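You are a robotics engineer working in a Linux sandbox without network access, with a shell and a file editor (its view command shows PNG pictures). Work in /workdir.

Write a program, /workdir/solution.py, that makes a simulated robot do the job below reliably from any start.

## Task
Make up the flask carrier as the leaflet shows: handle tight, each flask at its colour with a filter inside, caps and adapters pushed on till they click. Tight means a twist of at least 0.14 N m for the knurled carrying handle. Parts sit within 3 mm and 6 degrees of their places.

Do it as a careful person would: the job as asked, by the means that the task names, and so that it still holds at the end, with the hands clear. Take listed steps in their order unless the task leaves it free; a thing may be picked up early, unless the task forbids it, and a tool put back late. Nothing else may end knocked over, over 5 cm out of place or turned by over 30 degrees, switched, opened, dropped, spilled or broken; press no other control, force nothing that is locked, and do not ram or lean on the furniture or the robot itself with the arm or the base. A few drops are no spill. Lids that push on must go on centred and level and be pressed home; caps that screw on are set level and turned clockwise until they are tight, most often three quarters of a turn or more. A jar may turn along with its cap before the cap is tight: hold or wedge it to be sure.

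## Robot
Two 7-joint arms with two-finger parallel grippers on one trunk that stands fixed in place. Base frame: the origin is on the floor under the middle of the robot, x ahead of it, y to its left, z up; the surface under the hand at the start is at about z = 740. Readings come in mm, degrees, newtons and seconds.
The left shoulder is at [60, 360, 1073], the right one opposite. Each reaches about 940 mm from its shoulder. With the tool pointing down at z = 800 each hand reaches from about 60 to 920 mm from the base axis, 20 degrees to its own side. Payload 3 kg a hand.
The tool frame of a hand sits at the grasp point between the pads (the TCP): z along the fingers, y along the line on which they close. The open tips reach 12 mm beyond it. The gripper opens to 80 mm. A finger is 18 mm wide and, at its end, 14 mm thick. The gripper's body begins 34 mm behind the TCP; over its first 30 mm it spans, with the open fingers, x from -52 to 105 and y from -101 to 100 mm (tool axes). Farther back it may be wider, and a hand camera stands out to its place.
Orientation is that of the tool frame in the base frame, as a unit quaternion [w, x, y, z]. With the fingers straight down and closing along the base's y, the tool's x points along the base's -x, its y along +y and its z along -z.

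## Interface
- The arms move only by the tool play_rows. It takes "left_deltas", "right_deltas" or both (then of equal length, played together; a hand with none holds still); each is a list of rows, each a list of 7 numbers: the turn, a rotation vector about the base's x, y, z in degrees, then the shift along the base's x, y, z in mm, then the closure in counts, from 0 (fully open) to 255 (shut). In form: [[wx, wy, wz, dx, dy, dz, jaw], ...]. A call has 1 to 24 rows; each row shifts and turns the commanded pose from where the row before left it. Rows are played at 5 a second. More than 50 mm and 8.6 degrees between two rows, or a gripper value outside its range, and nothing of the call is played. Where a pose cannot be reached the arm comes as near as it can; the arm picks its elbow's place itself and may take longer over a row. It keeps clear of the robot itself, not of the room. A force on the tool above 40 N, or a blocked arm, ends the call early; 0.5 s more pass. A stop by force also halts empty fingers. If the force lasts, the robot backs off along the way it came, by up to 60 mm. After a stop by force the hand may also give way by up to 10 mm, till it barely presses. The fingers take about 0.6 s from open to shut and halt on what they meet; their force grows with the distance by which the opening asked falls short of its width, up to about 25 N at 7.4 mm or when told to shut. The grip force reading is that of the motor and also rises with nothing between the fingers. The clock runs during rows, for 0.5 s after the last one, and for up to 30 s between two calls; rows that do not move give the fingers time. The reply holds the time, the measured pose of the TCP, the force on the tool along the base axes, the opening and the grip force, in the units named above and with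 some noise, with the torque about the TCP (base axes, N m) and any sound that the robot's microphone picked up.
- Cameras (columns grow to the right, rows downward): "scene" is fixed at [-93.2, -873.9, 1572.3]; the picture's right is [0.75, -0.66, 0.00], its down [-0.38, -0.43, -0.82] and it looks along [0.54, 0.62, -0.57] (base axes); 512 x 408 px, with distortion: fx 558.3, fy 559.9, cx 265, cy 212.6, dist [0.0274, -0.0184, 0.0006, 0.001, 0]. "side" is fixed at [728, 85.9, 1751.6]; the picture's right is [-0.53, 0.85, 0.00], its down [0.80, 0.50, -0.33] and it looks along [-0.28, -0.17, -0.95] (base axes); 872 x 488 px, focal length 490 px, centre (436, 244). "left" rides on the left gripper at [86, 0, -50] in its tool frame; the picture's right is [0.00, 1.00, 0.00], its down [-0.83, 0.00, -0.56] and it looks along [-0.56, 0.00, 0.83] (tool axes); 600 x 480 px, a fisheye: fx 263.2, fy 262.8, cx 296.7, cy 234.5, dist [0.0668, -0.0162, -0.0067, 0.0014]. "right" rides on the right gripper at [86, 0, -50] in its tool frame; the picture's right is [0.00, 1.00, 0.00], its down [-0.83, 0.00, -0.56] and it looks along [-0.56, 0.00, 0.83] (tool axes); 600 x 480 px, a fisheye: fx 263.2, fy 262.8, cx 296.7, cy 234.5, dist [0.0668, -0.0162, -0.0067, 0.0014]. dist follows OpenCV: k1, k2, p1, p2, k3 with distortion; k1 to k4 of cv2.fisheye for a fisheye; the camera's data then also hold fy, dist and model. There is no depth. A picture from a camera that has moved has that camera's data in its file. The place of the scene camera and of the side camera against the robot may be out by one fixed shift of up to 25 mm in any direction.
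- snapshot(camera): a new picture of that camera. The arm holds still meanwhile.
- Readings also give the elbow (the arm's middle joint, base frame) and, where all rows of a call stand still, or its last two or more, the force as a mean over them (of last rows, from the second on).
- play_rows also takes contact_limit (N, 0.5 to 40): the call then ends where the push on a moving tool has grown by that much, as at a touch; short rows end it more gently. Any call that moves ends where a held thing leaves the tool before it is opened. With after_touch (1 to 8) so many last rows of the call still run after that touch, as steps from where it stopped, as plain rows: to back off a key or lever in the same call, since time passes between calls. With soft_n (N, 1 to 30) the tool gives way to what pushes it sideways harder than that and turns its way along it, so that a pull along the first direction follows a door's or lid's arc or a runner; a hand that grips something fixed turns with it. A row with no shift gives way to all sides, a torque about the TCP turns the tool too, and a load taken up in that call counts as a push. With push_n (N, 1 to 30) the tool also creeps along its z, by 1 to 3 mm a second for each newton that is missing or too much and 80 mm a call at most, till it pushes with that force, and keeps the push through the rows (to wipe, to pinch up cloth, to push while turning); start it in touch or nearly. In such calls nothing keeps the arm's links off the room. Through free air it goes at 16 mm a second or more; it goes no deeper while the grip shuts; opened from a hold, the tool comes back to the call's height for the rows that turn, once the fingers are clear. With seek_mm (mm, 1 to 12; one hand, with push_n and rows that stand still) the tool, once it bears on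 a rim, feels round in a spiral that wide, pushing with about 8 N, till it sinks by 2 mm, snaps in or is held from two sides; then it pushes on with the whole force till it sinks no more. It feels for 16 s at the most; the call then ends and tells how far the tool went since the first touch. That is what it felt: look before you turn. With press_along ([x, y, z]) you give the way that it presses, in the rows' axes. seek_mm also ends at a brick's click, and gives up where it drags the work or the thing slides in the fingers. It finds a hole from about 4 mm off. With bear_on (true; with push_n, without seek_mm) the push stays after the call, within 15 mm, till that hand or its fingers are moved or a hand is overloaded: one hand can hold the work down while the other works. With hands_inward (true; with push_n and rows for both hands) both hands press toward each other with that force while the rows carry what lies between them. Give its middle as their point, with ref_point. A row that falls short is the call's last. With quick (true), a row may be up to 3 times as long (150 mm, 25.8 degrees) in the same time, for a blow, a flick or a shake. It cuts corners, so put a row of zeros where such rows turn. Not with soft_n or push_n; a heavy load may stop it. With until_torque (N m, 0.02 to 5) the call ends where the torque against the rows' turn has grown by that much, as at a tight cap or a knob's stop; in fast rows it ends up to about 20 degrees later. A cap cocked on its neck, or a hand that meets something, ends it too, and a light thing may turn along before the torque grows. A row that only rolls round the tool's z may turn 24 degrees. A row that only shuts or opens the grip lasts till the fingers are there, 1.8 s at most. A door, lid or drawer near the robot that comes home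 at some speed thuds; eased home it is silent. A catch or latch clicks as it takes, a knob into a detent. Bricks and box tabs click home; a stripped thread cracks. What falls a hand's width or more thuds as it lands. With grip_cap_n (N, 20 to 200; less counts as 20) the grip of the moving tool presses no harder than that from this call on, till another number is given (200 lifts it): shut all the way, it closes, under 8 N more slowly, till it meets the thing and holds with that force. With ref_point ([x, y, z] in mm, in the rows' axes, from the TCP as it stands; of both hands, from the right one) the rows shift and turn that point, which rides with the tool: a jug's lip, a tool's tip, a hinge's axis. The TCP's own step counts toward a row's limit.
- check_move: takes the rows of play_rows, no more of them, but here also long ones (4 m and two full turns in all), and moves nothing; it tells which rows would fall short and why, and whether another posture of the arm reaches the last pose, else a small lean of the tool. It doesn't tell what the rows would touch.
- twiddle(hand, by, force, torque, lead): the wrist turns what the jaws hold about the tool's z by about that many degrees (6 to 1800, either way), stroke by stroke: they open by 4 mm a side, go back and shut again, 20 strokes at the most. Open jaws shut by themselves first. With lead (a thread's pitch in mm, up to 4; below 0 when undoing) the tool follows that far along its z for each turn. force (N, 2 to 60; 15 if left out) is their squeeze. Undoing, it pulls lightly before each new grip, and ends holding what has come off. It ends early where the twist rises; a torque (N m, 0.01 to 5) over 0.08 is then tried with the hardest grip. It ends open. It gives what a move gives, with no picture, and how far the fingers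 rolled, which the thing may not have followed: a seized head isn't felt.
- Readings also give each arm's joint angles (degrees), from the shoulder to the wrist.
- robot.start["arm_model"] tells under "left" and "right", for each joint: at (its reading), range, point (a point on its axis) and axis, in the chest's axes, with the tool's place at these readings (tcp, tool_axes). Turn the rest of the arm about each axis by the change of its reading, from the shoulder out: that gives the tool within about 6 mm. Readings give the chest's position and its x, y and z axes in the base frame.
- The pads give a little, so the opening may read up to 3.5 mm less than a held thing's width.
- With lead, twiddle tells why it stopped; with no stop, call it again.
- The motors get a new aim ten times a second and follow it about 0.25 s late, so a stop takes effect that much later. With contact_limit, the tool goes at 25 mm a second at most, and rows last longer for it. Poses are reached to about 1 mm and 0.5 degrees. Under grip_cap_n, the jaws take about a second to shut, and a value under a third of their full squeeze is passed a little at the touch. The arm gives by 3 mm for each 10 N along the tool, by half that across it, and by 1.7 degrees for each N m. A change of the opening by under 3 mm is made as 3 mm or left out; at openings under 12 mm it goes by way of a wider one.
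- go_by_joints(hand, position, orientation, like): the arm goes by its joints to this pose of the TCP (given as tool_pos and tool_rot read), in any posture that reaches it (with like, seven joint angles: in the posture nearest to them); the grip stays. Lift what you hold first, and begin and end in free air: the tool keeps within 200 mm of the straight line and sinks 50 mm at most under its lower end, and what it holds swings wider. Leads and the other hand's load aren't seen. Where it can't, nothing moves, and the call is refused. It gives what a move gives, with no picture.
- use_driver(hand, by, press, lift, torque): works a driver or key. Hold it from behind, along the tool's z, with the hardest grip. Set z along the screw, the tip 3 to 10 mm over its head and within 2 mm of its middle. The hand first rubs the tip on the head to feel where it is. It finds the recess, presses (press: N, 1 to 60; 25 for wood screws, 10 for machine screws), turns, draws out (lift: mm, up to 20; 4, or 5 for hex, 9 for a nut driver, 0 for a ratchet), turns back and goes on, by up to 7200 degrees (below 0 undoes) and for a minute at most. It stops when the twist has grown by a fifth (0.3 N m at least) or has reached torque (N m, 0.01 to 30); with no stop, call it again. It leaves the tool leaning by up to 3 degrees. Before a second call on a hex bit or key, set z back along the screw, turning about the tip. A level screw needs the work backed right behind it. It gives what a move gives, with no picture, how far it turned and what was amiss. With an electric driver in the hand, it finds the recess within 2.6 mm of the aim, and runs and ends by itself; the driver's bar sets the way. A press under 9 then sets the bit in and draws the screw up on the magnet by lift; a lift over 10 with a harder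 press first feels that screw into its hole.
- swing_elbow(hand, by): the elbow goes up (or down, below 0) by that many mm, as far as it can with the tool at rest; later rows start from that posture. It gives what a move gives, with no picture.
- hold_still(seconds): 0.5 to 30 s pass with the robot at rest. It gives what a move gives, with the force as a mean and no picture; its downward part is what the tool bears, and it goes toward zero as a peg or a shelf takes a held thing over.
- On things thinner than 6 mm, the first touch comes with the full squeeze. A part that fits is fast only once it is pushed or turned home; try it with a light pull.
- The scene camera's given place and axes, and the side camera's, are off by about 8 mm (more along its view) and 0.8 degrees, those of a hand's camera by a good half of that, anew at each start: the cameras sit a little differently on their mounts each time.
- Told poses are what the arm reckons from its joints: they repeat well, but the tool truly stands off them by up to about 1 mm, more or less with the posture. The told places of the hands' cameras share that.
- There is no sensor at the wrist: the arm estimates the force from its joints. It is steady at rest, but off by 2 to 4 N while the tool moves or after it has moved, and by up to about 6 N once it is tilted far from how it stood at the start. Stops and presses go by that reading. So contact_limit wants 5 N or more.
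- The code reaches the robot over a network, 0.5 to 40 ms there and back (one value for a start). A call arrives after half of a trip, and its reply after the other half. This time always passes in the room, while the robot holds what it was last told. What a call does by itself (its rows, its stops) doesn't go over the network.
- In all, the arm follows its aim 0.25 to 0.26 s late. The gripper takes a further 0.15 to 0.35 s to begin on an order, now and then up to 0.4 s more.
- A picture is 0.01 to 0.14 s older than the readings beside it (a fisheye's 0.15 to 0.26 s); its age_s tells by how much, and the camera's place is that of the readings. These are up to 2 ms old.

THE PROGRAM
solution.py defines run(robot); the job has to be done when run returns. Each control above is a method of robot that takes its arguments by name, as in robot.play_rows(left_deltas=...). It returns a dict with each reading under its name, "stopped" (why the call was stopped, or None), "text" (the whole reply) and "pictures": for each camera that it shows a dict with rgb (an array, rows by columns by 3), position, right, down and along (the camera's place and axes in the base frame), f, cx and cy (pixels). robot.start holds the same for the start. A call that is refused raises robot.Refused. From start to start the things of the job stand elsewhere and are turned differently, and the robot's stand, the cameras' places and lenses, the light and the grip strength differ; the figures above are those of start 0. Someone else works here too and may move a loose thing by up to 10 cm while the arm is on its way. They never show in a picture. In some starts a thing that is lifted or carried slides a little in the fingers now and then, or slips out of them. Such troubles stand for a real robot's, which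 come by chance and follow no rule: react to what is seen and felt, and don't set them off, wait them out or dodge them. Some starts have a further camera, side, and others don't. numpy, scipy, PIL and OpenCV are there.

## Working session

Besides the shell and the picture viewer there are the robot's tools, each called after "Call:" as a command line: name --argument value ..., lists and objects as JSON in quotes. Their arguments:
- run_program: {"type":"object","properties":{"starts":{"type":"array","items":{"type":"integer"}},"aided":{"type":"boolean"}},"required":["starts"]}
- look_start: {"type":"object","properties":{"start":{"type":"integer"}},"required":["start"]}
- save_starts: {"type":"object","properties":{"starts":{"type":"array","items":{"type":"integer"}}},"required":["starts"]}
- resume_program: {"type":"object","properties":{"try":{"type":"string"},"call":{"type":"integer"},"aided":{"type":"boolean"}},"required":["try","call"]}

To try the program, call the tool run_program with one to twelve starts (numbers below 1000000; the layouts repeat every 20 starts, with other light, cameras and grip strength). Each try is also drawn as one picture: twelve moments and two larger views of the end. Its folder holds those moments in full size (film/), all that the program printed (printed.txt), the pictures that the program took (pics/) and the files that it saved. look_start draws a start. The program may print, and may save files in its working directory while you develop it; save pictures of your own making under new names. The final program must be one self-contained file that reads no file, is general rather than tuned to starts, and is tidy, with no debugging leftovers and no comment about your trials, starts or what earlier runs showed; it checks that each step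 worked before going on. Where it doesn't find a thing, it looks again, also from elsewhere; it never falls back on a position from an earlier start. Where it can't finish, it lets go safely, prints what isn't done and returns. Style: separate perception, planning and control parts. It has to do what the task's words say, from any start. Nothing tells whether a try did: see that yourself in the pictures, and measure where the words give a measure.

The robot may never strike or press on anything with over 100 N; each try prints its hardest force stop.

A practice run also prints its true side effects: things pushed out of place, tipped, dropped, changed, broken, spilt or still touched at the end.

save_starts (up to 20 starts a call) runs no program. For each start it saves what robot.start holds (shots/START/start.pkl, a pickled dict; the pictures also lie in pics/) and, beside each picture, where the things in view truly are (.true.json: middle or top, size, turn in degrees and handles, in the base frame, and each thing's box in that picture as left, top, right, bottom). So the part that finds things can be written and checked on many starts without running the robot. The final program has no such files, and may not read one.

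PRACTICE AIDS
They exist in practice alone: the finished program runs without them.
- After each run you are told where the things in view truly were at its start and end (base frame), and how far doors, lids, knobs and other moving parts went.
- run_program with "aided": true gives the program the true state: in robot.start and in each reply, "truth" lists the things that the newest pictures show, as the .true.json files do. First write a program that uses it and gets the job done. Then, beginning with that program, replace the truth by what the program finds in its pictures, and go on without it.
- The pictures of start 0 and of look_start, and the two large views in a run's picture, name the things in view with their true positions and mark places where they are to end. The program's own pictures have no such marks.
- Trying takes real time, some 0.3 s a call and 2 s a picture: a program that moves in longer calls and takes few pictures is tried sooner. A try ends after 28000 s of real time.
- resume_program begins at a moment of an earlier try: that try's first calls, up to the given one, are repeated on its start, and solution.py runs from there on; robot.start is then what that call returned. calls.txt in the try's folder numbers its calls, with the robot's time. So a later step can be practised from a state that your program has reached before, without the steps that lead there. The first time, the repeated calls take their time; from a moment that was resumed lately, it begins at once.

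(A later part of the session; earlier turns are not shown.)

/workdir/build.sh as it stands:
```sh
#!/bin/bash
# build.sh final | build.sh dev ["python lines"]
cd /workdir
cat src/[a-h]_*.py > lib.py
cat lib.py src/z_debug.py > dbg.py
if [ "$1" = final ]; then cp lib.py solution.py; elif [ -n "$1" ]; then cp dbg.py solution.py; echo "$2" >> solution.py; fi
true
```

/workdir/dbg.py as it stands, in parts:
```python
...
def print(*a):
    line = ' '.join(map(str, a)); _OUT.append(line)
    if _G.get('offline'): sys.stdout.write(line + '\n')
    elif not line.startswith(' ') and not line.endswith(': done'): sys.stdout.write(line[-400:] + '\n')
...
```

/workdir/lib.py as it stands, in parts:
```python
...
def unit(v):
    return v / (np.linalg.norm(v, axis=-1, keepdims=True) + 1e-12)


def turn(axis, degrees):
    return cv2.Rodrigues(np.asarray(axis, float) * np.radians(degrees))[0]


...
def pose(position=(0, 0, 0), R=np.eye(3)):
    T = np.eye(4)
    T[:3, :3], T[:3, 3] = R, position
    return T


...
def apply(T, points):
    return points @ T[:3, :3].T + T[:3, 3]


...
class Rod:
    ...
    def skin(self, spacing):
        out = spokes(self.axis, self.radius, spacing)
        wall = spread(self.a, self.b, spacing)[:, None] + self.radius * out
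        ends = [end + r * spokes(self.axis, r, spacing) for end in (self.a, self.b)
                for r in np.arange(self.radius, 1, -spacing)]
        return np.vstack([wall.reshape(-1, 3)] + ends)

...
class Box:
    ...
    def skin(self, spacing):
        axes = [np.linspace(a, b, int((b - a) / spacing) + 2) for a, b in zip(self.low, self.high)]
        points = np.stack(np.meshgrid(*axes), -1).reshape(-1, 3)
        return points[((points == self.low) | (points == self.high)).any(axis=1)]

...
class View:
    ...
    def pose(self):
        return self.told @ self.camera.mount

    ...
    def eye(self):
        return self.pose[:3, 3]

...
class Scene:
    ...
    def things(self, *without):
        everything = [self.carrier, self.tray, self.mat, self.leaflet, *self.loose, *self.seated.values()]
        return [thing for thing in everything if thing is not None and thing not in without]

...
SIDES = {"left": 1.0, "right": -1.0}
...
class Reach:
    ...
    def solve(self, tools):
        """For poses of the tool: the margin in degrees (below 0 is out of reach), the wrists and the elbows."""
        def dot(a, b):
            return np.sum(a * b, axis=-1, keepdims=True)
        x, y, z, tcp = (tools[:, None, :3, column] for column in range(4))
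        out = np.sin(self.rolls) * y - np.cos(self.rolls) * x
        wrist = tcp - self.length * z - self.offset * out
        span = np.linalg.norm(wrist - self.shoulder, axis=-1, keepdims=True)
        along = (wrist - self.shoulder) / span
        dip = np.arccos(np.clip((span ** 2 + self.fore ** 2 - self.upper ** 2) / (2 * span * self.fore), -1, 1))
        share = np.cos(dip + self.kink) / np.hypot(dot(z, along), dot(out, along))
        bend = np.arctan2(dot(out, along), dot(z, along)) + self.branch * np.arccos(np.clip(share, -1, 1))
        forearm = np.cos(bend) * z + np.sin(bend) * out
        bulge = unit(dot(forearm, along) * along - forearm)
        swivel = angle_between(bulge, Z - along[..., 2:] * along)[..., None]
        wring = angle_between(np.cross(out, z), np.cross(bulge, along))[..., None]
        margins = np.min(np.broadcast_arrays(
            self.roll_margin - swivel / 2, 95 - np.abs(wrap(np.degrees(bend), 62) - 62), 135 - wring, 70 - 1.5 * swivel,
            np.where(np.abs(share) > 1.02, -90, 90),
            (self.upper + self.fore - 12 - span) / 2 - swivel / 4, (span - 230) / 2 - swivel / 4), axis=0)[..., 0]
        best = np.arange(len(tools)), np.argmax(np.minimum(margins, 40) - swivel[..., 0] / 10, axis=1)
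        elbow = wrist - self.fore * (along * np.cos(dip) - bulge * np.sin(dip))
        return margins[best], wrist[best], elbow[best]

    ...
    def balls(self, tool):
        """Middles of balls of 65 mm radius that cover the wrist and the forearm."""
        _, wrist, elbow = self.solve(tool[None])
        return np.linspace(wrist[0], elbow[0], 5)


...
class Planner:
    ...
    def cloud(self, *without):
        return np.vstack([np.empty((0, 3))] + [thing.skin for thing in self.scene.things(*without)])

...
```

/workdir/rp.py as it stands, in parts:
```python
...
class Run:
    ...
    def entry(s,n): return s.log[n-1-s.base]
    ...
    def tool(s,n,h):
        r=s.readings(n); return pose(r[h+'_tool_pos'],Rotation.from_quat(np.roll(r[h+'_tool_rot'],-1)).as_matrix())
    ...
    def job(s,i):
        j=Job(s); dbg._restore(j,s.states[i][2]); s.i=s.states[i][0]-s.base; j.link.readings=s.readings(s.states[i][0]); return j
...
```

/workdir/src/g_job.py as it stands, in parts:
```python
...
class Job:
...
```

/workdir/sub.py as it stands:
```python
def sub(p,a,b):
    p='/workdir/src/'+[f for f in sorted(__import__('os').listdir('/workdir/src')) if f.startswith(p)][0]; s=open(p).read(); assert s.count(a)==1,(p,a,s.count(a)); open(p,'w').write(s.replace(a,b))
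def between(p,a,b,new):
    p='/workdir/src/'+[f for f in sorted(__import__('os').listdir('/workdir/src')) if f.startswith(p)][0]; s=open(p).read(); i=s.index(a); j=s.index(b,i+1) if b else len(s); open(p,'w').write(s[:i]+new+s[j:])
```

```bash
cd /workdir && cat t40.py rp.py && ls runs/025_start71 runs/025_start71/film
```

```text
import pickle,numpy as np,sys
def dump(run,a,b,h):
    L=pickle.load(open(f'runs/{run}/log.pkl','rb')); base=L['base']; L=L['log']
    for i in range(a-1,b):
        n,k,r=L[i-base]
        if isinstance(r,dict) and h+'_tool_pos' in r:
            rows=k.get(h+'_deltas'); print(i+1,n,rows and (len(rows),np.round(np.sum(rows,axis=0)[3:6],1).tolist()),{x:y for x,y in k.items() if 'deltas' not in x},r[h+'_tool_pos'],r[h+'_wrist_force'],r[h+'_gripper_width'],r.get('heard') or '',(r['stopped'] or '')[:60])
if __name__=='__main__': dump(sys.argv[1],int(sys.argv[2]),int(sys.argv[3]),sys.argv[4])
"""offline helpers: R=Run('013'); R.view(n); R.job(i); python rp.py 013 -> replay"""
import sys, glob, pickle, os
import dbg
from dbg import *
from dv import crop, whole, ortho, mosaic, label
import dv
for _n in ('visible_contour',): setattr(dv,_n,getattr(dbg,_n))
np.set_printoptions(precision=1,suppress=True,linewidth=170)
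from builtins import print
class Refused(Exception): pass
class Run:
    def __init__(s,name):
        s.dir=sorted(glob.glob(f'/workdir/runs/{name}*'))[0]; d=pickle.load(open(s.dir+'/log.pkl','rb')); vars(s).update(d)
        for h in SIDES: s.start['pictures'][h]['rgb']=s.start_rgb[h]
        s.snaps=[s.base+i+1 for i,e in enumerate(s.log) if e[0]=='snapshot']
        files=[f for f in sorted(glob.glob(s.dir+'/pics/*.png'),key=lambda f:int(os.path.basename(f).split('_')[0])) if not os.path.basename(f).startswith('000')]
        s.files=dict(zip(s.snaps,files[-len(s.snaps):])); s.Refused=Refused; s.i=0
        s.cams={h:Camera(s.start['pictures'][h]) for h in SIDES}
        if s.states:
            for h,a in dbg._loads(s.states[-1][2])['arms'].items(): s.cams[h].mount=a['mount']; s.cams[h].gains=a.get('gains',s.cams[h].gains)
            if 'gains' not in a and not s.base:
                for h in SIDES: balance_colours(s.view(next(n for n in s.snaps if s.entry(n)[1]['camera']==h)))
    def entry(s,n): return s.log[n-1-s.base]
    def reply(s,n):
        name,k,r=s.entry(n)
        if isinstance(r,str): raise Refused(r)
        if name=='snapshot':
            c=k['camera']; r=dict(r,pictures={c:dict(r['pictures'][c],rgb=cv2.imread(s.files[n])[:,:,::-1].copy())})
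        return r
    def readings(s,n):
        while n>s.base and (s.entry(n)[0] in ('snapshot','check_move') or isinstance(s.entry(n)[2],str)): n-=1
        return s.entry(n)[2] if n>s.base else s.start
    def tool(s,n,h):
        r=s.readings(n); return pose(r[h+'_tool_pos'],Rotation.from_quat(np.roll(r[h+'_tool_rot'],-1)).as_matrix())
    def view(s,n):
        h=s.entry(n)[1]['camera']; r=s.reply(n); p=r['pictures'][h]
        v=View(s.cams[h],p,s.tool(n,h),s.readings(n)[h+'_gripper_width']); v.raw=p['rgb']; v.name=n; v.truth=r.get('truth'); v.hand=h; return v
    def job(s,i):
        j=Job(s); dbg._restore(j,s.states[i][2]); s.i=s.states[i][0]-s.base; j.link.readings=s.readings(s.states[i][0]); return j
    def __getattr__(s,name):
        if name.startswith('_'): raise AttributeError(name)
        def f(**k):
            s.i+=1; n=s.base+s.i
            if s.i>len(s.log) or s.entry(n)[0]!=name: raise SystemExit(f'diverged at {n}: {name}')
            return s.reply(n)
        return f
    def replay(s,i=None):
        dbg._G['offline']=True
        if i is not None:
            dbg.RESUME=(os.path.basename(s.dir),i); s.i=s.states[i][0]-s.base; s.start={**s.start,**{k:v for k,v in s.readings(s.states[i][0]).items() if k!='pictures'}}
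        dbg.run(s)
if __name__=='__main__':
    Run(sys.argv[1]).replay(int(sys.argv[2]) if len(sys.argv)>2 else None)
runs/025_start71:
calls.txt
debug.txt
film
film.png
log.pkl
pics
printed.txt
solution.py

runs/025_start71/film:
00_0s.png
01_49s.png
02_77s.png
03_118s.png
04_283s.png
05_351s.png
06_485s.png
07_598s.png
08_819s.png
09_1124s.png
10_1248s.png
11_1411s.png
```

```bash
cd /workdir && sed -n 66,165p src/g_job.py; python3 - <<'E'
from rp import *
R=Run('025_start71')
for n in range(724,734):
    nm,k,r=R.entry(n)
    if isinstance(r,dict) and 'right_tool_pos' in r:
        T=R.tool(n,'right')
        print(n,nm,r['right_tool_pos'],r['right_joint angles'],r['right_elbow'],r['right_wrist_force'],r['stopped'])
j=Job(R)
T=R.tool(730,'right'); print(T)
print(j.arms['right'].reach.solve(T[None]))
print(j.arms['right'].reach.balls(T))
i=max(i for i,s in enumerate(R.states) if s[0]<730); j=R.job(i)
for t in j.scene.things(): print(t.kind and t.kind.name, t.middle, t.skin[:,2].max())
print(R.entry(730)[2]['text'])
E
```

```text
            if tool is not None:
                with contextlib.suppress(NoWay):
                    self.go(arm, tool, None if arm.part else 80.0)
                    views.append(arm.look())
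        return views

    def arm_near(self, point):
        return self.arms["left" if point[1] > 0 else "right"]

    # ---- finding things

    def survey(self):
        """Finds the carrier, how each camera sits on its hand, and the things on either side of the carrier."""
        scene, start = self.scene, self.link.readings
        first = {side: View(arm.camera, start["pictures"][side], arm.pose, arm.opening) for side, arm in self.arms.items()}
        for side, sign in (("right", -1), ("left", 1)):
            arm = self.arms[side]
            self.travel(arm, OVERVIEW)
            overview = arm.look()
            find_pads(arm.camera, [overview, first[side]])
            balance_colours(overview)
            self.locate_carrier(arm, [overview])
            centre = scene.carrier.pose[:3, 3]
            scene.leaflet = scene.leaflet or scene.find_fixture(
                LEAFLET, [R @ turn(Y, -60) for R in yaws(5, -25, 26)],
                centre[:2] + np.array([[170, -160], [430, 160]]), [overview], 0.25)
            views = self.look_at(arm, scene.carrier.middle, 290, [(-70 * sign, 30)], 950)
            aside = np.array([centre[0] + 10, 0.8 * centre[1] + 270 * sign, TABLE_Z])
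            views += self.look_at(arm, aside, 320, [(0, 25), (0, 0), (-80 * sign, 30)], 950)
            scene.move_carrier(calibrate(arm.camera, [overview] + views, scene.carrier.pose))
            self.take_stock(arm, views[-3:] + [overview], aside)
        for kind in dict(STEPS):
            self.search(kind, thorough=False)

    def take_stock(self, arm, views, spot):
        """Finds the tray with its parts, or else the mat with its own, round a spot, and looks along its borders."""
        scene, middles = self.scene, round_about(spot, 130)
        tray = None if scene.tray else scene.find_fixture(TRAY, yaws(2.5, -20, 21), middles, views, 0.33)
        if tray:
            scene.tray, kinds = tray, (HANDLE_KIND, ADAPTER_KIND, FILTER_KIND)
        else:
            scene.mat = scene.mat or scene.find_fixture(MAT, yaws(2.5, -20, 21), middles, views, 0.12)
            kinds = (*FLASK_KINDS.values(), CAP_KIND)
        home = (tray or scene.mat).pose if tray or scene.mat else pose(spot)
        for corner in ((110, 85, 0), (110, -85, 0), (-110, -85, 0), (-110, 85, 0)):
            views = views + self.look_at(arm, apply(home, np.array(corner)), 265, [(0, 10)], 930)
        for kind in kinds:
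            scene.discover(kind, views, round_about(home[:3, 3], 210), self.unused(kind))

    def locate_carrier(self, arm, views):
        """Finds the carrier in these views, or else in new ones from above the middle of the bench."""
        spots = grid((480, -150, TABLE_Z), (680, 150, TABLE_Z), 150.0)
        for spot in [None, *spots]:
            views = views if spot is None else self.look_at(arm, spot, 340, [(0, 15)], 1000)
            if views and self.scene.find_carrier(views, np.array([[380, -230], [780, 230]]), yaws(4)):
                return
        raise Setback("the carrier was not found")

    def unused(self, kind):
        """How many parts of a kind should be lying loose."""
        open_steps = [step for step in STEPS if step[0] is kind and step not in self.scene.seated]
        return len(open_steps) - sum(bool(arm.part) and arm.part.kind is kind for arm in self.arms.values())

    def search(self, kind, thorough):
        """Looks for the missing parts of a kind: where one was last seen, then at other spots of the bench."""
        scene = self.scene
        home = (scene.mat if kind is CAP_KIND or kind in FLASK_KINDS.values() else scene.tray) or scene.carrier
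        start = self.last_seen.get(kind, home.middle)
        spots = [start + offset for offset in ((0, 0, 0), (130, 0, 0), (-130, 0, 0))]
        if thorough:
            spots += sorted(grid((370, -440, 0), (770, 360, 0), 200.0), key=lambda spot: np.linalg.norm((spot - start)[:2]))
        for spot in spots:
            if len(scene.loose_of(kind)) >= self.unused(kind):
                return
            spot = np.array([*np.clip(spot[:2], *BENCH), TABLE_Z])
            arm = self.arm_near(spot)
            views = self.look_at(arm, spot, 270, [(0, 5), (-70 * SIDES[arm.side], 30), (40 * SIDES[arm.side], 30)], 930)
            if len(views) > 1:
                scene.discover(kind, views, round_about(spot, 140), self.unused(kind), 0.7 ** self.vain_searches)

    def lose(self, thing):
        """Notes that a part is no longer where it was."""
        self.last_seen[thing.kind] = thing.middle
        if thing in self.scene.loose:
            self.scene.loose.remove(thing)

    # ---- handling parts

    def choose(self, kind, seatable):
        """The loose part of a kind that is easiest to bring on, with the grasp for it."""
        self.search(kind, thorough=not self.scene.loose_of(kind))
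        things = self.scene.loose_of(kind)
        options = [(thing, grasp) for thing in things if (grasp := self.planner.plan(thing, seatable))]
        if options:
            return min(options, key=lambda option: option[1].cost)
        for thing in things:
            self.lose(thing)
        self.vain_searches += not things
        raise Setback("no way to take it was found" if things else "it was not found")

725 play_rows [651.4, -242.0, 814.2] [23.7, 32.3, -12.7, 115.8, 21.0, 32.4, -85.0] [284.0, -281.1, 1297.0] [-0.4, -0.1, -0.6] None
726 play_rows [652.2, -238.5, 780.4] [23.8, 36.9, -12.1, 114.2, 23.7, 29.7, -87.2] [299.0, -273.0, 1277.0] [-1.4, 1.3, 0.4] None
727 play_rows [652.4, -239.2, 781.8] [23.9, 36.7, -12.2, 114.2, 23.7, 29.8, -86.8] [299.0, -272.9, 1278.1] [-1.3, 1.8, -0.6] None
728 play_rows [652.4, -239.3, 781.8] [23.8, 36.7, -12.1, 114.2, 23.6, 29.9, -87.2] [299.1, -274.0, 1278.0] [-0.5, 1.7, -0.2] None
729 play_rows [652.2, -238.4, 780.8] [24.0, 36.9, -12.3, 114.0, 23.5, 30.2, -86.6] [299.1, -273.0, 1277.1] [-0.8, 2.1, -0.2] None
730 play_rows [659.4, -237.1, 776.0] [23.1, 38.1, -11.3, 113.1, 24.2, 28.4, -87.1] [303.8, -274.2, 1272.2] [-1.1, 1.3, 1.3] stopped in row 4 (right hand): the arm was blocked (forearm on something outside); the commanded pose is now the measured one
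731 play_rows [659.4, -237.1, 776.0] [23.1, 38.1, -11.3, 113.1, 24.2, 28.4, -87.1] [303.8, -274.2, 1272.2] [-1.2, 1.2, 1.1] None
732 play_rows [649.8, -241.6, 810.8] [24.4, 32.6, -13.2, 115.9, 21.3, 32.2, -85.2] [284.8, -279.0, 1295.9] [-0.3, 2.0, 0.1] None
733 play_rows [652.1, -241.7, 814.1] [23.9, 32.6, -13.0, 115.3, 21.5, 33.1, -85.6] [285.0, -281.0, 1296.0] [-0.8, 1.5, 0.6] None
[[  -0.2   -1.     0.   659.4]
 [  -1.     0.2    0.1 -237.1]
 [  -0.1   -0.    -1.   776. ]
 [   0.     0.     0.     1. ]]
(array([60.1]), array([[ 564.8, -253.6,  979.3]]), array([[ 309.4, -297.4, 1274.4]]))
[[ 564.8 -253.6  979.3]
 [ 501.  -264.6 1053.1]
 [ 437.1 -275.5 1126.9]
 [ 373.3 -286.5 1200.7]
 [ 309.4 -297.4 1274.4]]
None [549.  -68.8 758. ] 775.9996703365191
None [ 546.1 -367.3  753. ] 765.9997893560669
None [550.1 150.1 743. ] 746.0003481277233
None [842.8 -79.8 869.4] 998.7101613638731
adapter [ 640.  -447.   750.1] 758.1411149921292
adapter [ 637.5 -241.9  747.6] 759.582988830143
handle [548.4 -68.6 833.9] 905.7077359603354
red flask [ 634.7 -134.1  800.9] 854.0235630632179
blue flask [587.8 -97.8 801.1] 854.2228111747177
yellow flask [511.2 -39.4 800.8] 853.8103593656608
green flask [462.5  -3.5 800.8] 853.7785656370022
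filter [ 634.4 -134.4  853.8] 861.1785606091688
filter [588.2 -97.3 853.8] 861.2107354066725
filter [511.5 -39.9 854.1] 861.5498872563192
filter [463.4  -3.9 854.2] 861.6564264552436
cap [ 635.  -133.9  862.6] 885.2860939671784
cap [587.5 -98.  862.6] 885.3031644583036
cap [510.8 -39.1 862.5] 885.2045946880978
cap [462.5  -3.4 862.7] 885.3409037376473
adapter [ 624.2 -147.9  910.3] 954.3221901105268
adapter [ 576.9 -112.1  910.3] 954.3490098066792Traceback (most recent call last):
  File "<stdin>", line 14, in <module>
KeyError: 'text'
```

```bash
cd /workdir && python3 - <<'E'
from rp import *
R=Run('025_start71')
def fk(model,q,chest):
    P=np.array(model['point'],float);A=np.array(model['axis'],float);at=np.array(model['at'],float)
    T=np.eye(4);pts=[];axs=[]
    for i in range(7):
        p=apply(T,P[i]);a=T[:3,:3]@A[i];pts.append(p+chest);axs.append(a)
        Rm=turn(A[i],q[i]-at[i]);T=T@pose(P[i]-Rm@P[i],Rm)
    return np.array(pts),np.array(axs),apply(T,np.array(model['tcp']))+chest
np.set_printoptions(precision=2)
for side in SIDES:
    m=R.start['arm_model'][side]
    print(side,np.array(m['axis'])[5],np.array(m['point'])[5],np.array(m['point'])[6], m['tcp'])
m=R.start['arm_model']['right']
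r=R.entry(730)[2]
pts,axs,tcp=fk(m,r['right_joint angles'],np.array(R.start['chest position']))
print(pts,axs,tcp)
i=max(i for i,s in enumerate(R.states) if s[0]<730); j=R.job(i)
cl=j.planner.cloud()
d=cl-pts[5]; k=np.argsort(np.linalg.norm(d,axis=1))[:3]
fore=unit(pts[5]-pts[3]); 
for kk in k: print(cl[kk],np.linalg.norm(d[kk]),'along ax6',d[kk]@axs[5],'along ax5',d[kk]@axs[4])
E
```

```text
left [0.5  0.87 0.  ] [444.7 135.7 194.6] [521.1  92.   87.6] [521.1, 92.0, -12.4]
right [0.06 1.   0.  ] [ 375.  -379.4  183.3] [ 462.9 -385.    76.4] [462.9, -384.9, -23.6]
[[  60.   -360.   1073.1 ]
 [  60.   -360.   1073.1 ]
 [ 239.38 -283.46 1321.76]
 [ 304.3  -273.39 1271.82]
 [ 565.1  -244.24  979.65]
 [ 565.1  -244.24  979.65]
 [ 655.95 -245.77  875.11]] [[ 0.    0.    1.  ]
 [-0.39  0.92  0.  ]
 [ 0.57  0.24  0.79]
 [-0.24  0.96 -0.12]
 [ 0.5   0.02 -0.87]
 [ 0.12  0.99  0.09]
 [ 0.03  0.09 -1.  ]] [ 659.14 -237.22  775.52]
[ 611.39 -167.46  940.89] 97.67621112384849 along ax6 77.97796230384834 along ax5 58.09757500676379
[ 614.78 -168.8   941.9 ] 97.89408610895677 along ax6 77.14207722716375 along ax5 58.88969997395557
[ 608.41 -165.13  940.89] 98.16402737599083 along ax6 79.92736044307959 along ax5 56.64093057525817
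```

View /workdir/start0/pics/000_side.png

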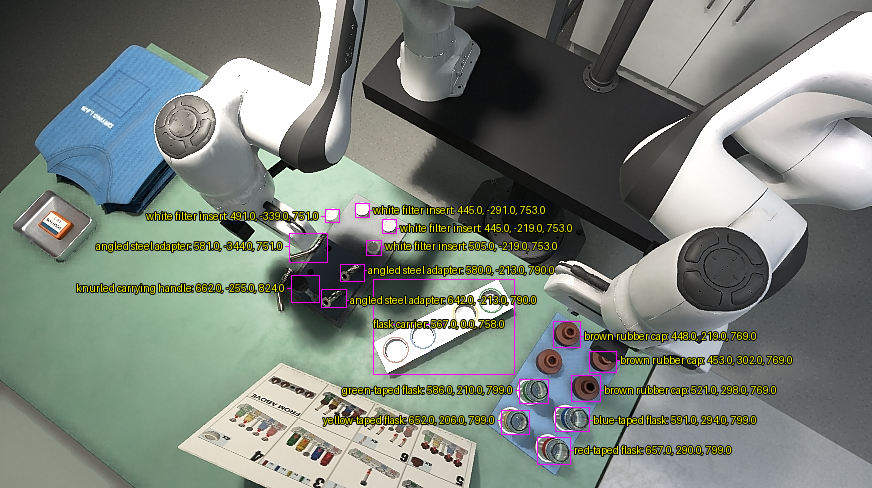

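```bash
cd /workdir && cp -r src src_bak_1625 && cat > e2.py <<'E'
from sub import *
sub('e_','''"""For poses of the tool: the margin in degrees (below 0 is out of reach), the wrists and the elbows."""''',
 '''"""For poses of the tool: the margin in degrees (below 0 is out of reach), the wrist, its axis and the elbow."""''')
sub('e_','''        return margins[best], wrist[best], elbow[best]''','''        return margins[best], wrist[best], np.cross(out, z)[best], elbow[best]''')
sub('e_','''        """Middles of balls of 65 mm radius that cover the wrist and the forearm."""
        _, wrist, elbow = self.solve(tool[None])
        return np.linspace(wrist[0], elbow[0], 5)''','''        """Middles of balls of 65 mm radius that cover the wrist and the forearm, which joins the wrist from one side."""
        _, wrist, axis, elbow = (found[0] for found in self.solve(tool[None]))
        return np.vstack([np.linspace(wrist, elbow, 5), np.linspace(wrist + 78 * axis, elbow, 5)[:3]])''')
E
python3 e2.py && ./build.sh dev "pass" && cat mock.py | head -60 && (OMP_NUM_THREADS=1 timeout 560 python3 mock.py 0:9 -1 017_start1 022_start42 > m0.txt 2>&1 & OMP_NUM_THREADS=1 timeout 560 python3 mock.py 9:17 -1 017_start1 022_start42 > m1.txt 2>&1; wait; tail -n 40 m0.txt m1.txt)
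```

```text
"""kinematic mock with perfect perception: python mock.py <first step> <seed|-1> names..."""
from rp import *
import time, types, copy
from t26 import advance
class World:
    Refused=Refused
    def __init__(s,R,job,out):
        s.start=R.start; s.out=out; s.job=job; s.T={h:job.arms[h].pose for h in SIDES}; s.w={h:80. for h in SIDES}; s.hold={h:None for h in SIDES}; s.t=0; s.n=0; s.warned=set(); s.rng=np.random.default_rng(1)
        sc=job.scene; s.sc=Scene(); s.sc.carrier,s.sc.tray,s.sc.mat,s.sc.leaflet=sc.carrier,sc.tray,sc.mat,sc.leaflet
        s.sc.loose=[copy.copy(t) for t in sc.loose+list(sc.seated.values())]; s.fixed=set(s.sc.loose[len(sc.loose):]); s.quiet=False
    def say(s,*a): s.out.append(f'  t{s.t:.0f} '+' '.join(map(str,a)))
    def warn(s,key,*a):
        if key not in s.warned: s.warned.add(key); s.say('!!!',key,*a)
    def reply(s):
        r=dict(stopped=None,text='')
        for h in SIDES: r.update({h+'_tool_pos':s.T[h][:3,3],h+'_tool_rot':np.roll(Rotation.from_matrix(s.T[h][:3,:3]).as_quat(),1),h+'_gripper_width':s.w[h],h+'_mean force':[0,0,0],h+'_finger_force':0})
        return r
    def check(s,h):
        T=s.T[h]; mine=s.hold[h] and s.hold[h][0]
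        m=s.job.arms[h].reach.margin(T)
        if m<-3: s.warn(f'reach {h}',m,T[:3,3].round())
        if s.quiet: return
        for th in s.sc.things(mine):
            if np.linalg.norm(th.middle-T[:3,3])>th.shape.reach+200: continue
            nm=th.kind.name if th.kind else 'fixture'
            g=gap(hand_boxes(s.w[h]),T,th.skin,False)
            if g<-2.0: s.warn(f'hand {h} hits {nm}',round(g,1),T[:3,3].round())
            if mine and (th.kind or th is not s.sc.tray or not mine.in_hole) and th.holds(mine.skin+Z).sum()>3: s.warn(f'{mine.kind.name} hits {nm}',th.holds(mine.skin+Z).sum(),T[:3,3].round())
        g=gap(hand_boxes(s.w[h]),T,hand_skin(s.T[other(h)],s.w[other(h)]))
        if g<-1: s.warn(f'hand {h} hits other hand or bench',g)
        if mine and mine.middle[0]<s.sc.bench()[0,0]-30 : s.warn('near edge',mine.middle.round())
    def jaw(s,h,c):
        w=80*(1-c/255); T=s.T[h]
        if s.hold[h] and w>s.w[h]+1:
            th=s.hold[h][0]; s.hold[h]=None
            if not(s.hold[other(h)]) and th not in s.fixed: th.pose=toppled(th.shape,th.pose,s.sc.surface)
        if not s.hold[h] and c==255 and s.w[h]>1.5:
            for th in s.sc.loose:
                P=apply(inverse(T),th.skin); P=P[(abs(P[:,0])<9)&(abs(P[:,2]-2)<10)&(abs(P[:,1])<s.w[h]/2+1)]
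                if len(P): s.hold[h]=(th,inverse(T)@th.pose); s.w[h]=min(np.ptp(P[:,1]),s.w[h]); s.w[h]=s.expect if abs(s.expect-s.w[h])<8 else s.w[h]; break
        if not s.hold[h]: s.w[h]=w
    def play_rows(s,**k):
        for h in SIDES:
            for row in k.get(h+'_deltas',()):
                assert np.linalg.norm(row[3:6])<=50 and np.linalg.norm(row[:3])<=8.6,row
                s.jaw(h,row[6]); s.t+=.2
                for _ in range(3):
                    s.T[h]=pose(s.T[h][:3,3]+np.array(row[3:6])/3,turn(row[:3],1/3)@s.T[h][:3,:3])
                    if s.hold[h]: s.hold[h][0].pose=s.T[h]@s.hold[h][1]
                    if any(row[:6]): s.check(h)
                if s.hold[h] and s.hold[h][0].middle[2]>900: s.hold[h][0].in_hole=False
        s.t+=.5; return s.reply()
    def check_move(s,**k):
        for h in SIDES:
            T=s.T[h]; assert len(k.get(h+'_deltas',()))<=24
            for row in k.get(h+'_deltas',()):
                T=pose(T[:3,3]+row[3:6],turn(row[:3],1)@T[:3,:3])
                if s.job.arms[h].reach.margin(T)<-3: return dict(text=f'{h} hand would fall short')
        return dict(text='ok')
    def hold_still(s,**k): return s.reply()
==> m0.txt <==
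== 022_start42 seed -1: OK t 262 cpu 32
== 017_start1 seed -1: OK t 262 cpu 38

==> m1.txt <==
== 022_start42 seed -1: OK t 399 cpu 52
 adapter at yellow
  t237 took [ 779. -374.  750.] right -90 [ 0. 23. 70.] cost 36
  t246 set down [ 571. -307.  754.]
  t257 took [ 571. -307.  754.] right 90 [ 0.  0. 12.] cost 20
  t280 took [ 589.    3. 1016.] left -3 [ 0.  0. 50.] cost 15
 adapter at green
  t330 slid [ 0. 48.  0.] to [ 723. -176.  748.]
  t350 took [ 723. -176.  748.] right 90 [ 0.  0. 12.] cost 25
  t371 took [ 589.    3. 1016.] left -3 [ 0.  0. 50.] cost 20
== 017_start1 seed -1: OK t 434 cpu 74
 adapter at blue
  t167 took [ 529. -403.  755.] right -90 [ 0. 23. 70.] cost 33
  t177 set down [ 460. -200.  748.]
  t189 took [ 460. -200.  748.] right 90 [ 0.  0. 12.] cost 18
  t211 took [ 512.   -1. 1007.] left -25 [ 0.  0. 44.] cost 10
 adapter at yellow
  t250 took [ 604. -266.  750.] right -90 [ 0. 23. 70.] cost 35
  t258 set down [ 500. -200.  748.]
  t270 took [ 500. -200.  748.] right 90 [ 0.  0. 12.] cost 18
  t292 took [ 513.    3. 1008.] left -15 [ 0.  0. 43.] cost 10
 adapter at green
  t340 slid [  0. -40.   0.] to [ 654. -477.  748.]
  t358 took [ 654. -477.  748.] right -90 [ 0.  0. 28.] cost 31
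  t368 set down [ 500. -160.  748.]
  t384 took [ 500. -160.  748.] right 90 [ 0.  0. 12.] cost 19
  t407 took [ 513.   -4. 1008.] left -15 [ 0.  0. 43.] cost 13
```

```bash
cd /workdir && sed -n 60,140p mock.py; ls runs | tr '\n' ' '
```

```text
    def hold_still(s,**k): return s.reply()
    def go_by_joints(s,hand,position,orientation,like):
        s.say('unwind',hand); s.T[hand]=pose(position,Rotation.from_quat(np.roll(orientation,-1)).as_matrix()); return s.reply()
    def near(s,thing):
        c=[t for t in s.sc.loose if t.kind is thing.kind and np.linalg.norm(t.middle-thing.middle)<30]
        return min(c,key=lambda t:np.linalg.norm(t.middle-thing.middle)) if c else None
W=None
def _confirm(sc,th,*a):
    t=W.near(th)
    if t: th.pose=t.pose.copy()
    return bool(t)
def _discover(sc,kind,views,corners,total,*a):
    for t in W.sc.loose:
        if t.kind is kind and t not in W.fixed and (t.middle[:2]>corners[0]).all() and (t.middle[:2]<corners[1]).all() and all(np.linalg.norm(t.middle-o.middle)>10 for o in sc.loose) and len(sc.loose_of(kind))<total: sc.loose.append(copy.copy(t))
_real=Scene.discover
Scene.confirm=Scene.confirm_held=Scene.confirm_seated=_confirm; Scene.discover=_discover
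Scene.confirm_carrier=Scene.confirm_support=lambda *a:True
Arm.look=lambda a:None
def _lower(a,depth,entry,lowest,force):
    W.quiet=True; a.move(shifted(a.pose,-depth*Z)); W.quiet=False; W.fixed.add(W.hold[a.side][0]); return 0.,True,14.
Arm.lower=_lower
def _screw(a): a.part=None; return True
Arm.screw_down=_screw
def _slide(a,tool,steps):
    th=min(W.sc.loose,key=lambda t:np.linalg.norm(t.skin-tool[:3,3],axis=1).min()); way=np.sum(steps,axis=0); a.move(backed(tool,STANDOFF))
    for ang in (W.rng.normal(0,15),0):
        T=toppled(th.shape,pose(tool[:3,3]+way,turn(Z,ang))@pose(-tool[:3,3])@th.pose,W.sc.surface)
        if all(o.holds(apply(T,th.shape.skin)+Z).sum()<3 for o in W.sc.things(th)): break
    th.pose=T; W.T[a.side]=shifted(backed(tool,STANDOFF),way); a.link.readings=W.reply(); W.t+=15; W.say('slid',way,'to',th.middle.round()); return way
Arm.slide=_slide
dbg._wrap(Arm,'take',lambda a,r,dt,p,g:W.say('took',p.middle.round(),g.side,g.grip.tilt,g.grip.point.round(),f'cost {g.cost:.0f}'),lambda a,p,g:setattr(W,'expect',g.grip.width))
dbg._wrap(Job,'set_down',lambda j,r,dt,*a,**k:r and W.say('set down',j.scene.loose[-1].middle.round()))
def _print(*a):
    W.say('>>',*a); W.n+=1
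    if 'no way to take' in a[0] or W.n>7:
        raise Stop(a[0])
class Stop(Exception): pass
dbg.print=_print
def _slow(cls,name):
    dbg._wrap(cls,name,lambda s,r,dt,*a,**k:dt>25 and W.say('SLOW',name,round(dt)))
_slow(Planner,'plan')
def _before(j,k,c):
    pickle.dump(dbg._state(j),open(f'mk/{W.tag}.pkl','wb'))
    if time.process_time()-W.t0>400: raise Stop('cpu')
dbg._wrap(Job,'choose',before=_before)
def scatter(sc,kind,rng,p=0.8):
    for th in sc.loose_of(kind):
        if rng.random()>p: continue
        for _ in range(200):
            R=turn(Z,rng.uniform(0,360))@(turn(Y,rng.choice([90,-90]))@turn(Z,rng.choice([0,0,0,0,0,0,90,-90])) if kind in(ADAPTER_KIND,HANDLE_KIND) or rng.random()<LIE else np.eye(3))
            c=th.middle[:2]+rng.uniform(-90,90,2); T=resting_on(th.shape,R,np.array([*c,TABLE_Z+40])); T=toppled(th.shape,T,sc.surface); t=Thing(th.shape,T,kind)
            if sc.overhang(t.skin)<35 and cKDTree(t.skin).query(np.vstack([o.skin for o in sc.things(th) if o.kind or o is sc.leaflet]))[0].min()>3 and sc.carrier.holds(t.skin).sum()<2 and (kind is ADAPTER_KIND or t.tilt<25 or t.tilt>80) and t.skin[:,2].min()<750:
                th.pose,th.in_hole=T,False; break
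LIE=0
def one(args):
    global W
    name,first,last,seed=args; R=Run(name); Scene.discover=_real; j=advance(R,first); Scene.discover=_discover; sc=j.scene; out=[]; t0=time.process_time()
    j.done=set(sc.seated); j.fastened=set(j.done)
    if seed>=0:
        rng=np.random.default_rng([seed,int(name[-2:].strip('t'))])
        for kind in dict(STEPS[first:last]): scatter(sc,kind,rng)
    W=World(R,j,out); W.tag=f'{name}_{seed}'; W.t0=t0; j.link.robot=W; j.link.readings=W.reply(); ok='OK'
    try:
        for step in STEPS[first:last]:
            n=len(out); j.do_step(*step); W.warned.clear()
            if all('took' in o for o in out[n:]) and len(out)-n<=2: del out[n:]
            elif len(out)>n: out.insert(n,' '+step_name(*step))
    except (Setback,Stop) as e: ok='FAILED '+str(e)
    if ok=='OK': j.finish()
    return '\n'.join([f'== {name} seed {seed}: {ok} t {W.t:.0f} cpu {time.process_time()-t0:.0f}']+out)
ALL=['017_start1','022_start42','019_start43','019_start44','018_start45','017_start6','017_start7','022_start48','019_start49','019_start50','019_start51','019_start52','019_start53','019_start54','019_start55','019_start56','018_start40']
if __name__=='__main__':
    from multiprocessing import Pool
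    cv2.setNumThreads(1)
    first,last=map(int,sys.argv[1].split(':'))
    with Pool(2) as p:
        for s in p.imap_unordered(one,[(n,first,last,int(sd)) for sd in sys.argv[2].split(',') for n in sys.argv[3:] or ALL]): print(s,flush=True)
002_start8 003_start10 004_start0 005_start4 006_start4 007_start4 008_start4 009_start4 010_start4 011_start4 012_start20 012_start21 012_start22 012_start25 012_start26 012_start29 012_start30 012_start31 012_start36 012_start37 013_start4 014_start1 014_start2 014_start3 014_start4 015_start2 016_start2 017_start1 017_start5 017_start6 017_start7 018_start40 018_start45 019_start42 019_start43 019_start44 019_start48 019_start49 019_start50 019_start51 019_start52 019_start53 019_start54 019_start55 019_start56 020_start48 021_start40 022_start42 022_start45 022_start48 022_start56 023_start57 023_start58 023_start59 023_start68 024_start62 024_start63 024_start76 024_start78 025_start69 025_start71 025_start73 025_start74 026_start73 
```

```bash
cd /workdir && (OMP_NUM_THREADS=1 timeout 1500 python3 mock.py 13:17 -1 > m1.txt 2>&1; grep -E "^==|!!!|>>" m1.txt)
```

```text
== 022_start42 seed -1: OK t 262 cpu 38
== 017_start1 seed -1: OK t 308 cpu 56
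== 019_start43 seed -1: OK t 185 cpu 22
== 019_start44 seed -1: OK t 182 cpu 18
== 018_start45 seed -1: OK t 203 cpu 17
== 017_start6 seed -1: OK t 191 cpu 24
  t66 !!! adapter hits fixture 28 [ 583. -264.  759.]
== 017_start7 seed -1: OK t 174 cpu 37
== 022_start48 seed -1: OK t 204 cpu 29
== 019_start49 seed -1: OK t 204 cpu 27
== 019_start50 seed -1: OK t 193 cpu 21
== 019_start51 seed -1: OK t 321 cpu 60
== 019_start52 seed -1: OK t 174 cpu 20
== 019_start54 seed -1: OK t 204 cpu 28
== 019_start53 seed -1: OK t 197 cpu 48
  t140 !!! reach left -3.5227710658867175 [ 481. -281. 1080.]
== 019_start55 seed -1: OK t 214 cpu 21
== 018_start40 seed -1: OK t 227 cpu 36
== 019_start56 seed -1: OK t 271 cpu 94
  t178 !!! reach left -4.948550356279375 [ 723.  -23. 1080.]
```

Call:
run_program --starts '[115,100,102,103]' --aided false

```text
start 115: the program ran to its end; ended at 1263 s after 854 calls; force stops 0; side effects: none; picture: runs/027_start115/film.png
truly, at the start (base frame, mm): flask carrier middle [662.0, -62.0, 758.0], turned 171.0 degrees; red-taped flask middle [766.0, 202.0, 799.0], turned -88.0 degrees; white filter insert middle [528.0, -324.0, 753.0], turned -87.0 degrees; blue-taped flask middle [700.0, 200.0, 799.0], turned -88.0 degrees; white filter insert middle [531.0, -395.0, 753.0], turned -87.0 degrees; yellow-taped flask middle [769.0, 118.0, 799.0], turned -88.0 degrees; white filter insert middle [667.0, -437.0, 751.0], turned -101.0 degrees; green-taped flask middle [703.0, 116.0, 799.0], turned -88.0 degrees; white filter insert middle [591.0, -392.0, 753.0], turned -87.0 degrees; knurled carrying handle middle [746.0, -348.0, 824.0], turned -87.0 degrees; brown rubber cap middle [562.0, 196.0, 769.0], turned -88.0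 degrees; angled steel adapter middle [662.0, -310.0, 790.0], turned -87.0 degrees; brown rubber cap middle [553.0, 95.0, 769.0], turned -112.0 degrees; angled steel adapter middle [667.0, -394.0, 790.0], turned -87.0 degrees; brown rubber cap middle [630.0, 198.0, 769.0], turned -88.0 degrees; angled steel adapter middle [738.0, -226.0, 749.0], turned 68.0 degrees
truly, at the end (base frame, mm): flask carrier middle [662.0, -61.0, 758.0], turned 171.0 degrees; red-taped flask middle [770.0, -78.0, 801.0], turned -112.0 degrees; white filter insert middle [770.0, -78.0, 854.0], turned -53.0 degrees; blue-taped flask middle [710.0, -68.0, 801.0], turned -7.0 degrees; white filter insert middle [615.0, -54.0, 854.0], turned -68.0 degrees; yellow-taped flask middle [615.0, -54.0, 801.0], turned -85.0 degrees; white filter insert middle [556.0, -45.0, 854.0], turned -5.0 degrees; green-taped flask middle [556.0, -46.0, 801.0], turned -112.0 degrees; white filter insert middle [709.0, -68.0, 854.0], turned 58.0 degrees; knurled carrying handle middle [662.0, -61.0, 834.0], turned -54.0 degrees; brown rubber cap middle [556.0, -46.0, 863.0], turned -113.0 degrees; angled steel adapter middle [768.0, -95.0, 911.0], turned 175.0 degrees; brown rubber cap middle [770.0, -78.0, 863.0], turned -121.0 degrees; angled steel adapter middle [706.0, -86.0, 911.0], turned 169.0 degrees; brown rubber cap middle [615.0, -54.0, 863.0], turned -101.0 degrees; angled steel adapter middle [612.0, -72.0, 911.0], turned 172.0 degrees
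adapter at red: it is turned by 3 degrees
adapter at red: no way to take it again was found
adapter at red: no way to take it again was found
adapter at red: no way to take it again was found
adapter at yellow: it is turned by 4 degrees
Not done: adapter at red

start 100: the program ran to its end; ended at 1450 s after 1000 calls; force stops 0; side effects: none; picture: runs/027_start100/film.png
truly, at the start (base frame, mm): flask carrier middle [567.0, 0.0, 758.0], turned 150.0 degrees; red-taped flask middle [657.0, 290.0, 799.0], turned -93.0 degrees; white filter insert middle [445.0, -219.0, 753.0], turned -90.0 degrees; blue-taped flask middle [591.0, 294.0, 799.0], turned -93.0 degrees; white filter insert middle [445.0, -291.0, 753.0], turned -90.0 degrees; yellow-taped flask middle [652.0, 206.0, 799.0], turned -93.0 degrees; white filter insert middle [505.0, -219.0, 753.0], turned -90.0 degrees; green-taped flask middle [586.0, 210.0, 799.0], turned -93.0 degrees; white filter insert middle [491.0, -339.0, 751.0], turned 56.0 degrees; knurled carrying handle middle [662.0, -255.0, 824.0], turned -90.0 degrees; brown rubber cap middle [453.0, 302.0, 769.0], turned -93.0 degrees; angled steel adapter middle [580.0, -213.0, 790.0], turned -90.0 degrees; brown rubber cap middle [448.0, 219.0, 769.0], turned -93.0 degrees; angled steel adapter middle [581.0, -344.0, 751.0], turned -93.0 degrees; brown rubber cap middle [521.0, 298.0, 769.0], turned -93.0 degrees; angled steel adapter middle [642.0, -213.0, 790.0], turned -90.0 degrees
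truly, at the end (base frame, mm): flask carrier middle [567.0, 0.0, 758.0], turned 149.0 degrees; red-taped flask middle [661.0, -55.0, 801.0], turned -154.0 degrees; white filter insert middle [661.0, -54.0, 854.0], turned -89.0 degrees; blue-taped flask middle [609.0, -25.0, 801.0], turned -123.0 degrees; white filter insert middle [609.0, -24.0, 854.0], turned 16.0 degrees; yellow-taped flask middle [525.0, 24.0, 801.0], turned -109.0 degrees; white filter insert middle [526.0, 24.0, 854.0], turned -120.0 degrees; green-taped flask middle [474.0, 55.0, 801.0], turned -109.0 degrees; white filter insert middle [473.0, 55.0, 854.0], turned 1.0 degrees; knurled carrying handle middle [567.0, 0.0, 834.0], turned -76.0 degrees; brown rubber cap middle [525.0, 24.0, 863.0], turned -105.0 degrees; angled steel adapter middle [651.0, -70.0, 911.0], turned 148.0 degrees; brown rubber cap middle [661.0, -55.0, 863.0], turned -106.0 degrees; angled steel adapter middle [516.0, 9.0, 911.0], turned 148.0 degrees; brown rubber cap middle [474.0, 55.0, 863.0], turned -106.0 degrees; angled steel adapter middle [599.0, -40.0, 911.0], turned 147.0 degrees
red flask at red: the part slipped out of the hand
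red flask at red: it has shifted in the hand
cap at red: it has shifted in the hand
adapter at green: the hand touched 4 mm early
The carrier is made up.

start 102: the program ran to its end; ended at 1557 s after 1035 calls; force stops 0; side effects: none; picture: runs/027_start102/film.png
truly, at the start (base frame, mm): flask carrier middle [633.0, -36.0, 758.0], turned 28.0 degrees; red-taped flask middle [755.0, 207.0, 799.0], turned -100.0 degrees; white filter insert middle [545.0, -269.0, 753.0], turned -90.0 degrees; blue-taped flask middle [690.0, 219.0, 799.0], turned -100.0 degrees; white filter insert middle [545.0, -341.0, 753.0], turned -90.0 degrees; yellow-taped flask middle [740.0, 125.0, 799.0], turned -100.0 degrees; white filter insert middle [623.0, -239.0, 753.0], turned 100.0 degrees; green-taped flask middle [675.0, 136.0, 799.0], turned -100.0 degrees; white filter insert middle [622.0, -302.0, 753.0], turned -112.0 degrees; knurled carrying handle middle [762.0, -305.0, 824.0], turned -90.0 degrees; brown rubber cap middle [555.0, 244.0, 769.0], turned -100.0 degrees; angled steel adapter middle [722.0, -223.0, 751.0], turned 95.0 degrees; brown rubber cap middle [517.0, 114.0, 767.0], turned 134.0 degrees; angled steel adapter middle [680.0, -347.0, 790.0], turned -90.0 degrees; brown rubber cap middle [625.0, 283.0, 767.0], turned -97.0 degrees; angled steel adapter middle [807.0, -239.0, 749.0], turned -160.0 degrees
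truly, at the end (base frame, mm): flask carrier middle [632.0, -36.0, 758.0], turned 28.0 degrees; red-taped flask middle [537.0, -87.0, 801.0], turned -104.0 degrees; white filter insert middle [590.0, -60.0, 854.0], turned -42.0 degrees; blue-taped flask middle [590.0, -59.0, 801.0], turned -98.0 degrees; white filter insert middle [537.0, -87.0, 854.0], turned -66.0 degrees; yellow-taped flask middle [675.0, -13.0, 801.0], turned 168.0 degrees; green-taped flask middle [728.0, 13.0, 801.0], turned -102.0 degrees; knurled carrying handle middle [632.0, -36.0, 834.0], turned -62.0 degrees; brown rubber cap middle [590.0, -59.0, 863.0], turned -97.0 degrees; angled steel adapter middle [719.0, 29.0, 911.0], turned 30.0 degrees; brown rubber cap middle [537.0, -87.0, 863.0], turned 115.0 degrees; angled steel adapter middle [529.0, -71.0, 911.0], turned 25.0 degrees; brown rubber cap middle [728.0, 13.0, 863.0], turned -130.0 degrees; angled steel adapter middle [581.0, -43.0, 911.0], turned 28.0 degrees; brown rubber cap middle [675.0, -13.0, 863.0], turned 140.0 degrees; angled steel adapter middle [666.0, 3.0, 911.0], turned 28.0 degrees
adapter at blue: the hand touched 4 mm early
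adapter at blue: the hand touched 5 mm early
adapter at blue: it is turned by -6 degrees
adapter at yellow: it is turned by -3 degrees
The carrier is made up.

start 103: the program ran to its end; ended at 1231 s after 846 calls; force stops 0; side effects: none; picture: runs/027_start103/film.png
truly, at the start (base frame, mm): flask carrier middle [554.0, -20.0, 758.0], turned 57.0 degrees; red-taped flask middle [743.0, 303.0, 793.0], turned -77.0 degrees; white filter insert middle [454.0, -225.0, 753.0], turned -87.0 degrees; blue-taped flask middle [586.0, 292.0, 799.0], turned -90.0 degrees; white filter insert middle [458.0, -297.0, 753.0], turned -87.0 degrees; yellow-taped flask middle [652.0, 208.0, 799.0], turned -90.0 degrees; white filter insert middle [514.0, -222.0, 753.0], turned -87.0 degrees; green-taped flask middle [586.0, 208.0, 799.0], turned -90.0 degrees; white filter insert middle [534.0, -277.0, 753.0], turned 20.0 degrees; knurled carrying handle middle [673.0, -249.0, 824.0], turned -87.0 degrees; brown rubber cap middle [448.0, 292.0, 769.0], turned -90.0 degrees; angled steel adapter middle [589.0, -212.0, 790.0], turned -87.0 degrees; brown rubber cap middle [419.0, 226.0, 769.0], turned -89.0 degrees; angled steel adapter middle [597.0, -347.0, 749.0], turned -118.0 degrees; brown rubber cap middle [520.0, 343.0, 767.0], turned -75.0 degrees; angled steel adapter middle [651.0, -208.0, 790.0], turned -87.0 degrees
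truly, at the end (base frame, mm): flask carrier middle [554.0, -20.0, 758.0], turned 57.0 degrees; red-taped flask middle [496.0, -111.0, 801.0], turned -155.0 degrees; white filter insert middle [496.0, -111.0, 854.0], turned -75.0 degrees; blue-taped flask middle [528.0, -61.0, 801.0], turned -77.0 degrees; white filter insert middle [528.0, -61.0, 854.0], turned -103.0 degrees; yellow-taped flask middle [581.0, 20.0, 801.0], turned 177.0 degrees; white filter insert middle [613.0, 72.0, 854.0], turned -30.0 degrees; green-taped flask middle [613.0, 71.0, 801.0], turned -168.0 degrees; white filter insert middle [581.0, 20.0, 854.0], turned -15.0 degrees; knurled carrying handle middle [554.0, -20.0, 834.0], turned -63.0 degrees; brown rubber cap middle [581.0, 20.0, 863.0], turned 177.0 degrees; angled steel adapter middle [481.0, -101.0, 911.0], turned 58.0 degrees; brown rubber cap middle [496.0, -111.0, 863.0], turned -122.0 degrees; angled steel adapter middle [598.0, 81.0, 911.0], turned 55.0 degrees; brown rubber cap middle [613.0, 71.0, 863.0], turned -63.0 degrees; angled steel adapter middle [565.0, 29.0, 911.0], turned 57.0 degrees
filter at yellow: the fingers shut to 0 mm
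adapter at red: it has shifted in the hand
The carrier is made up.
```

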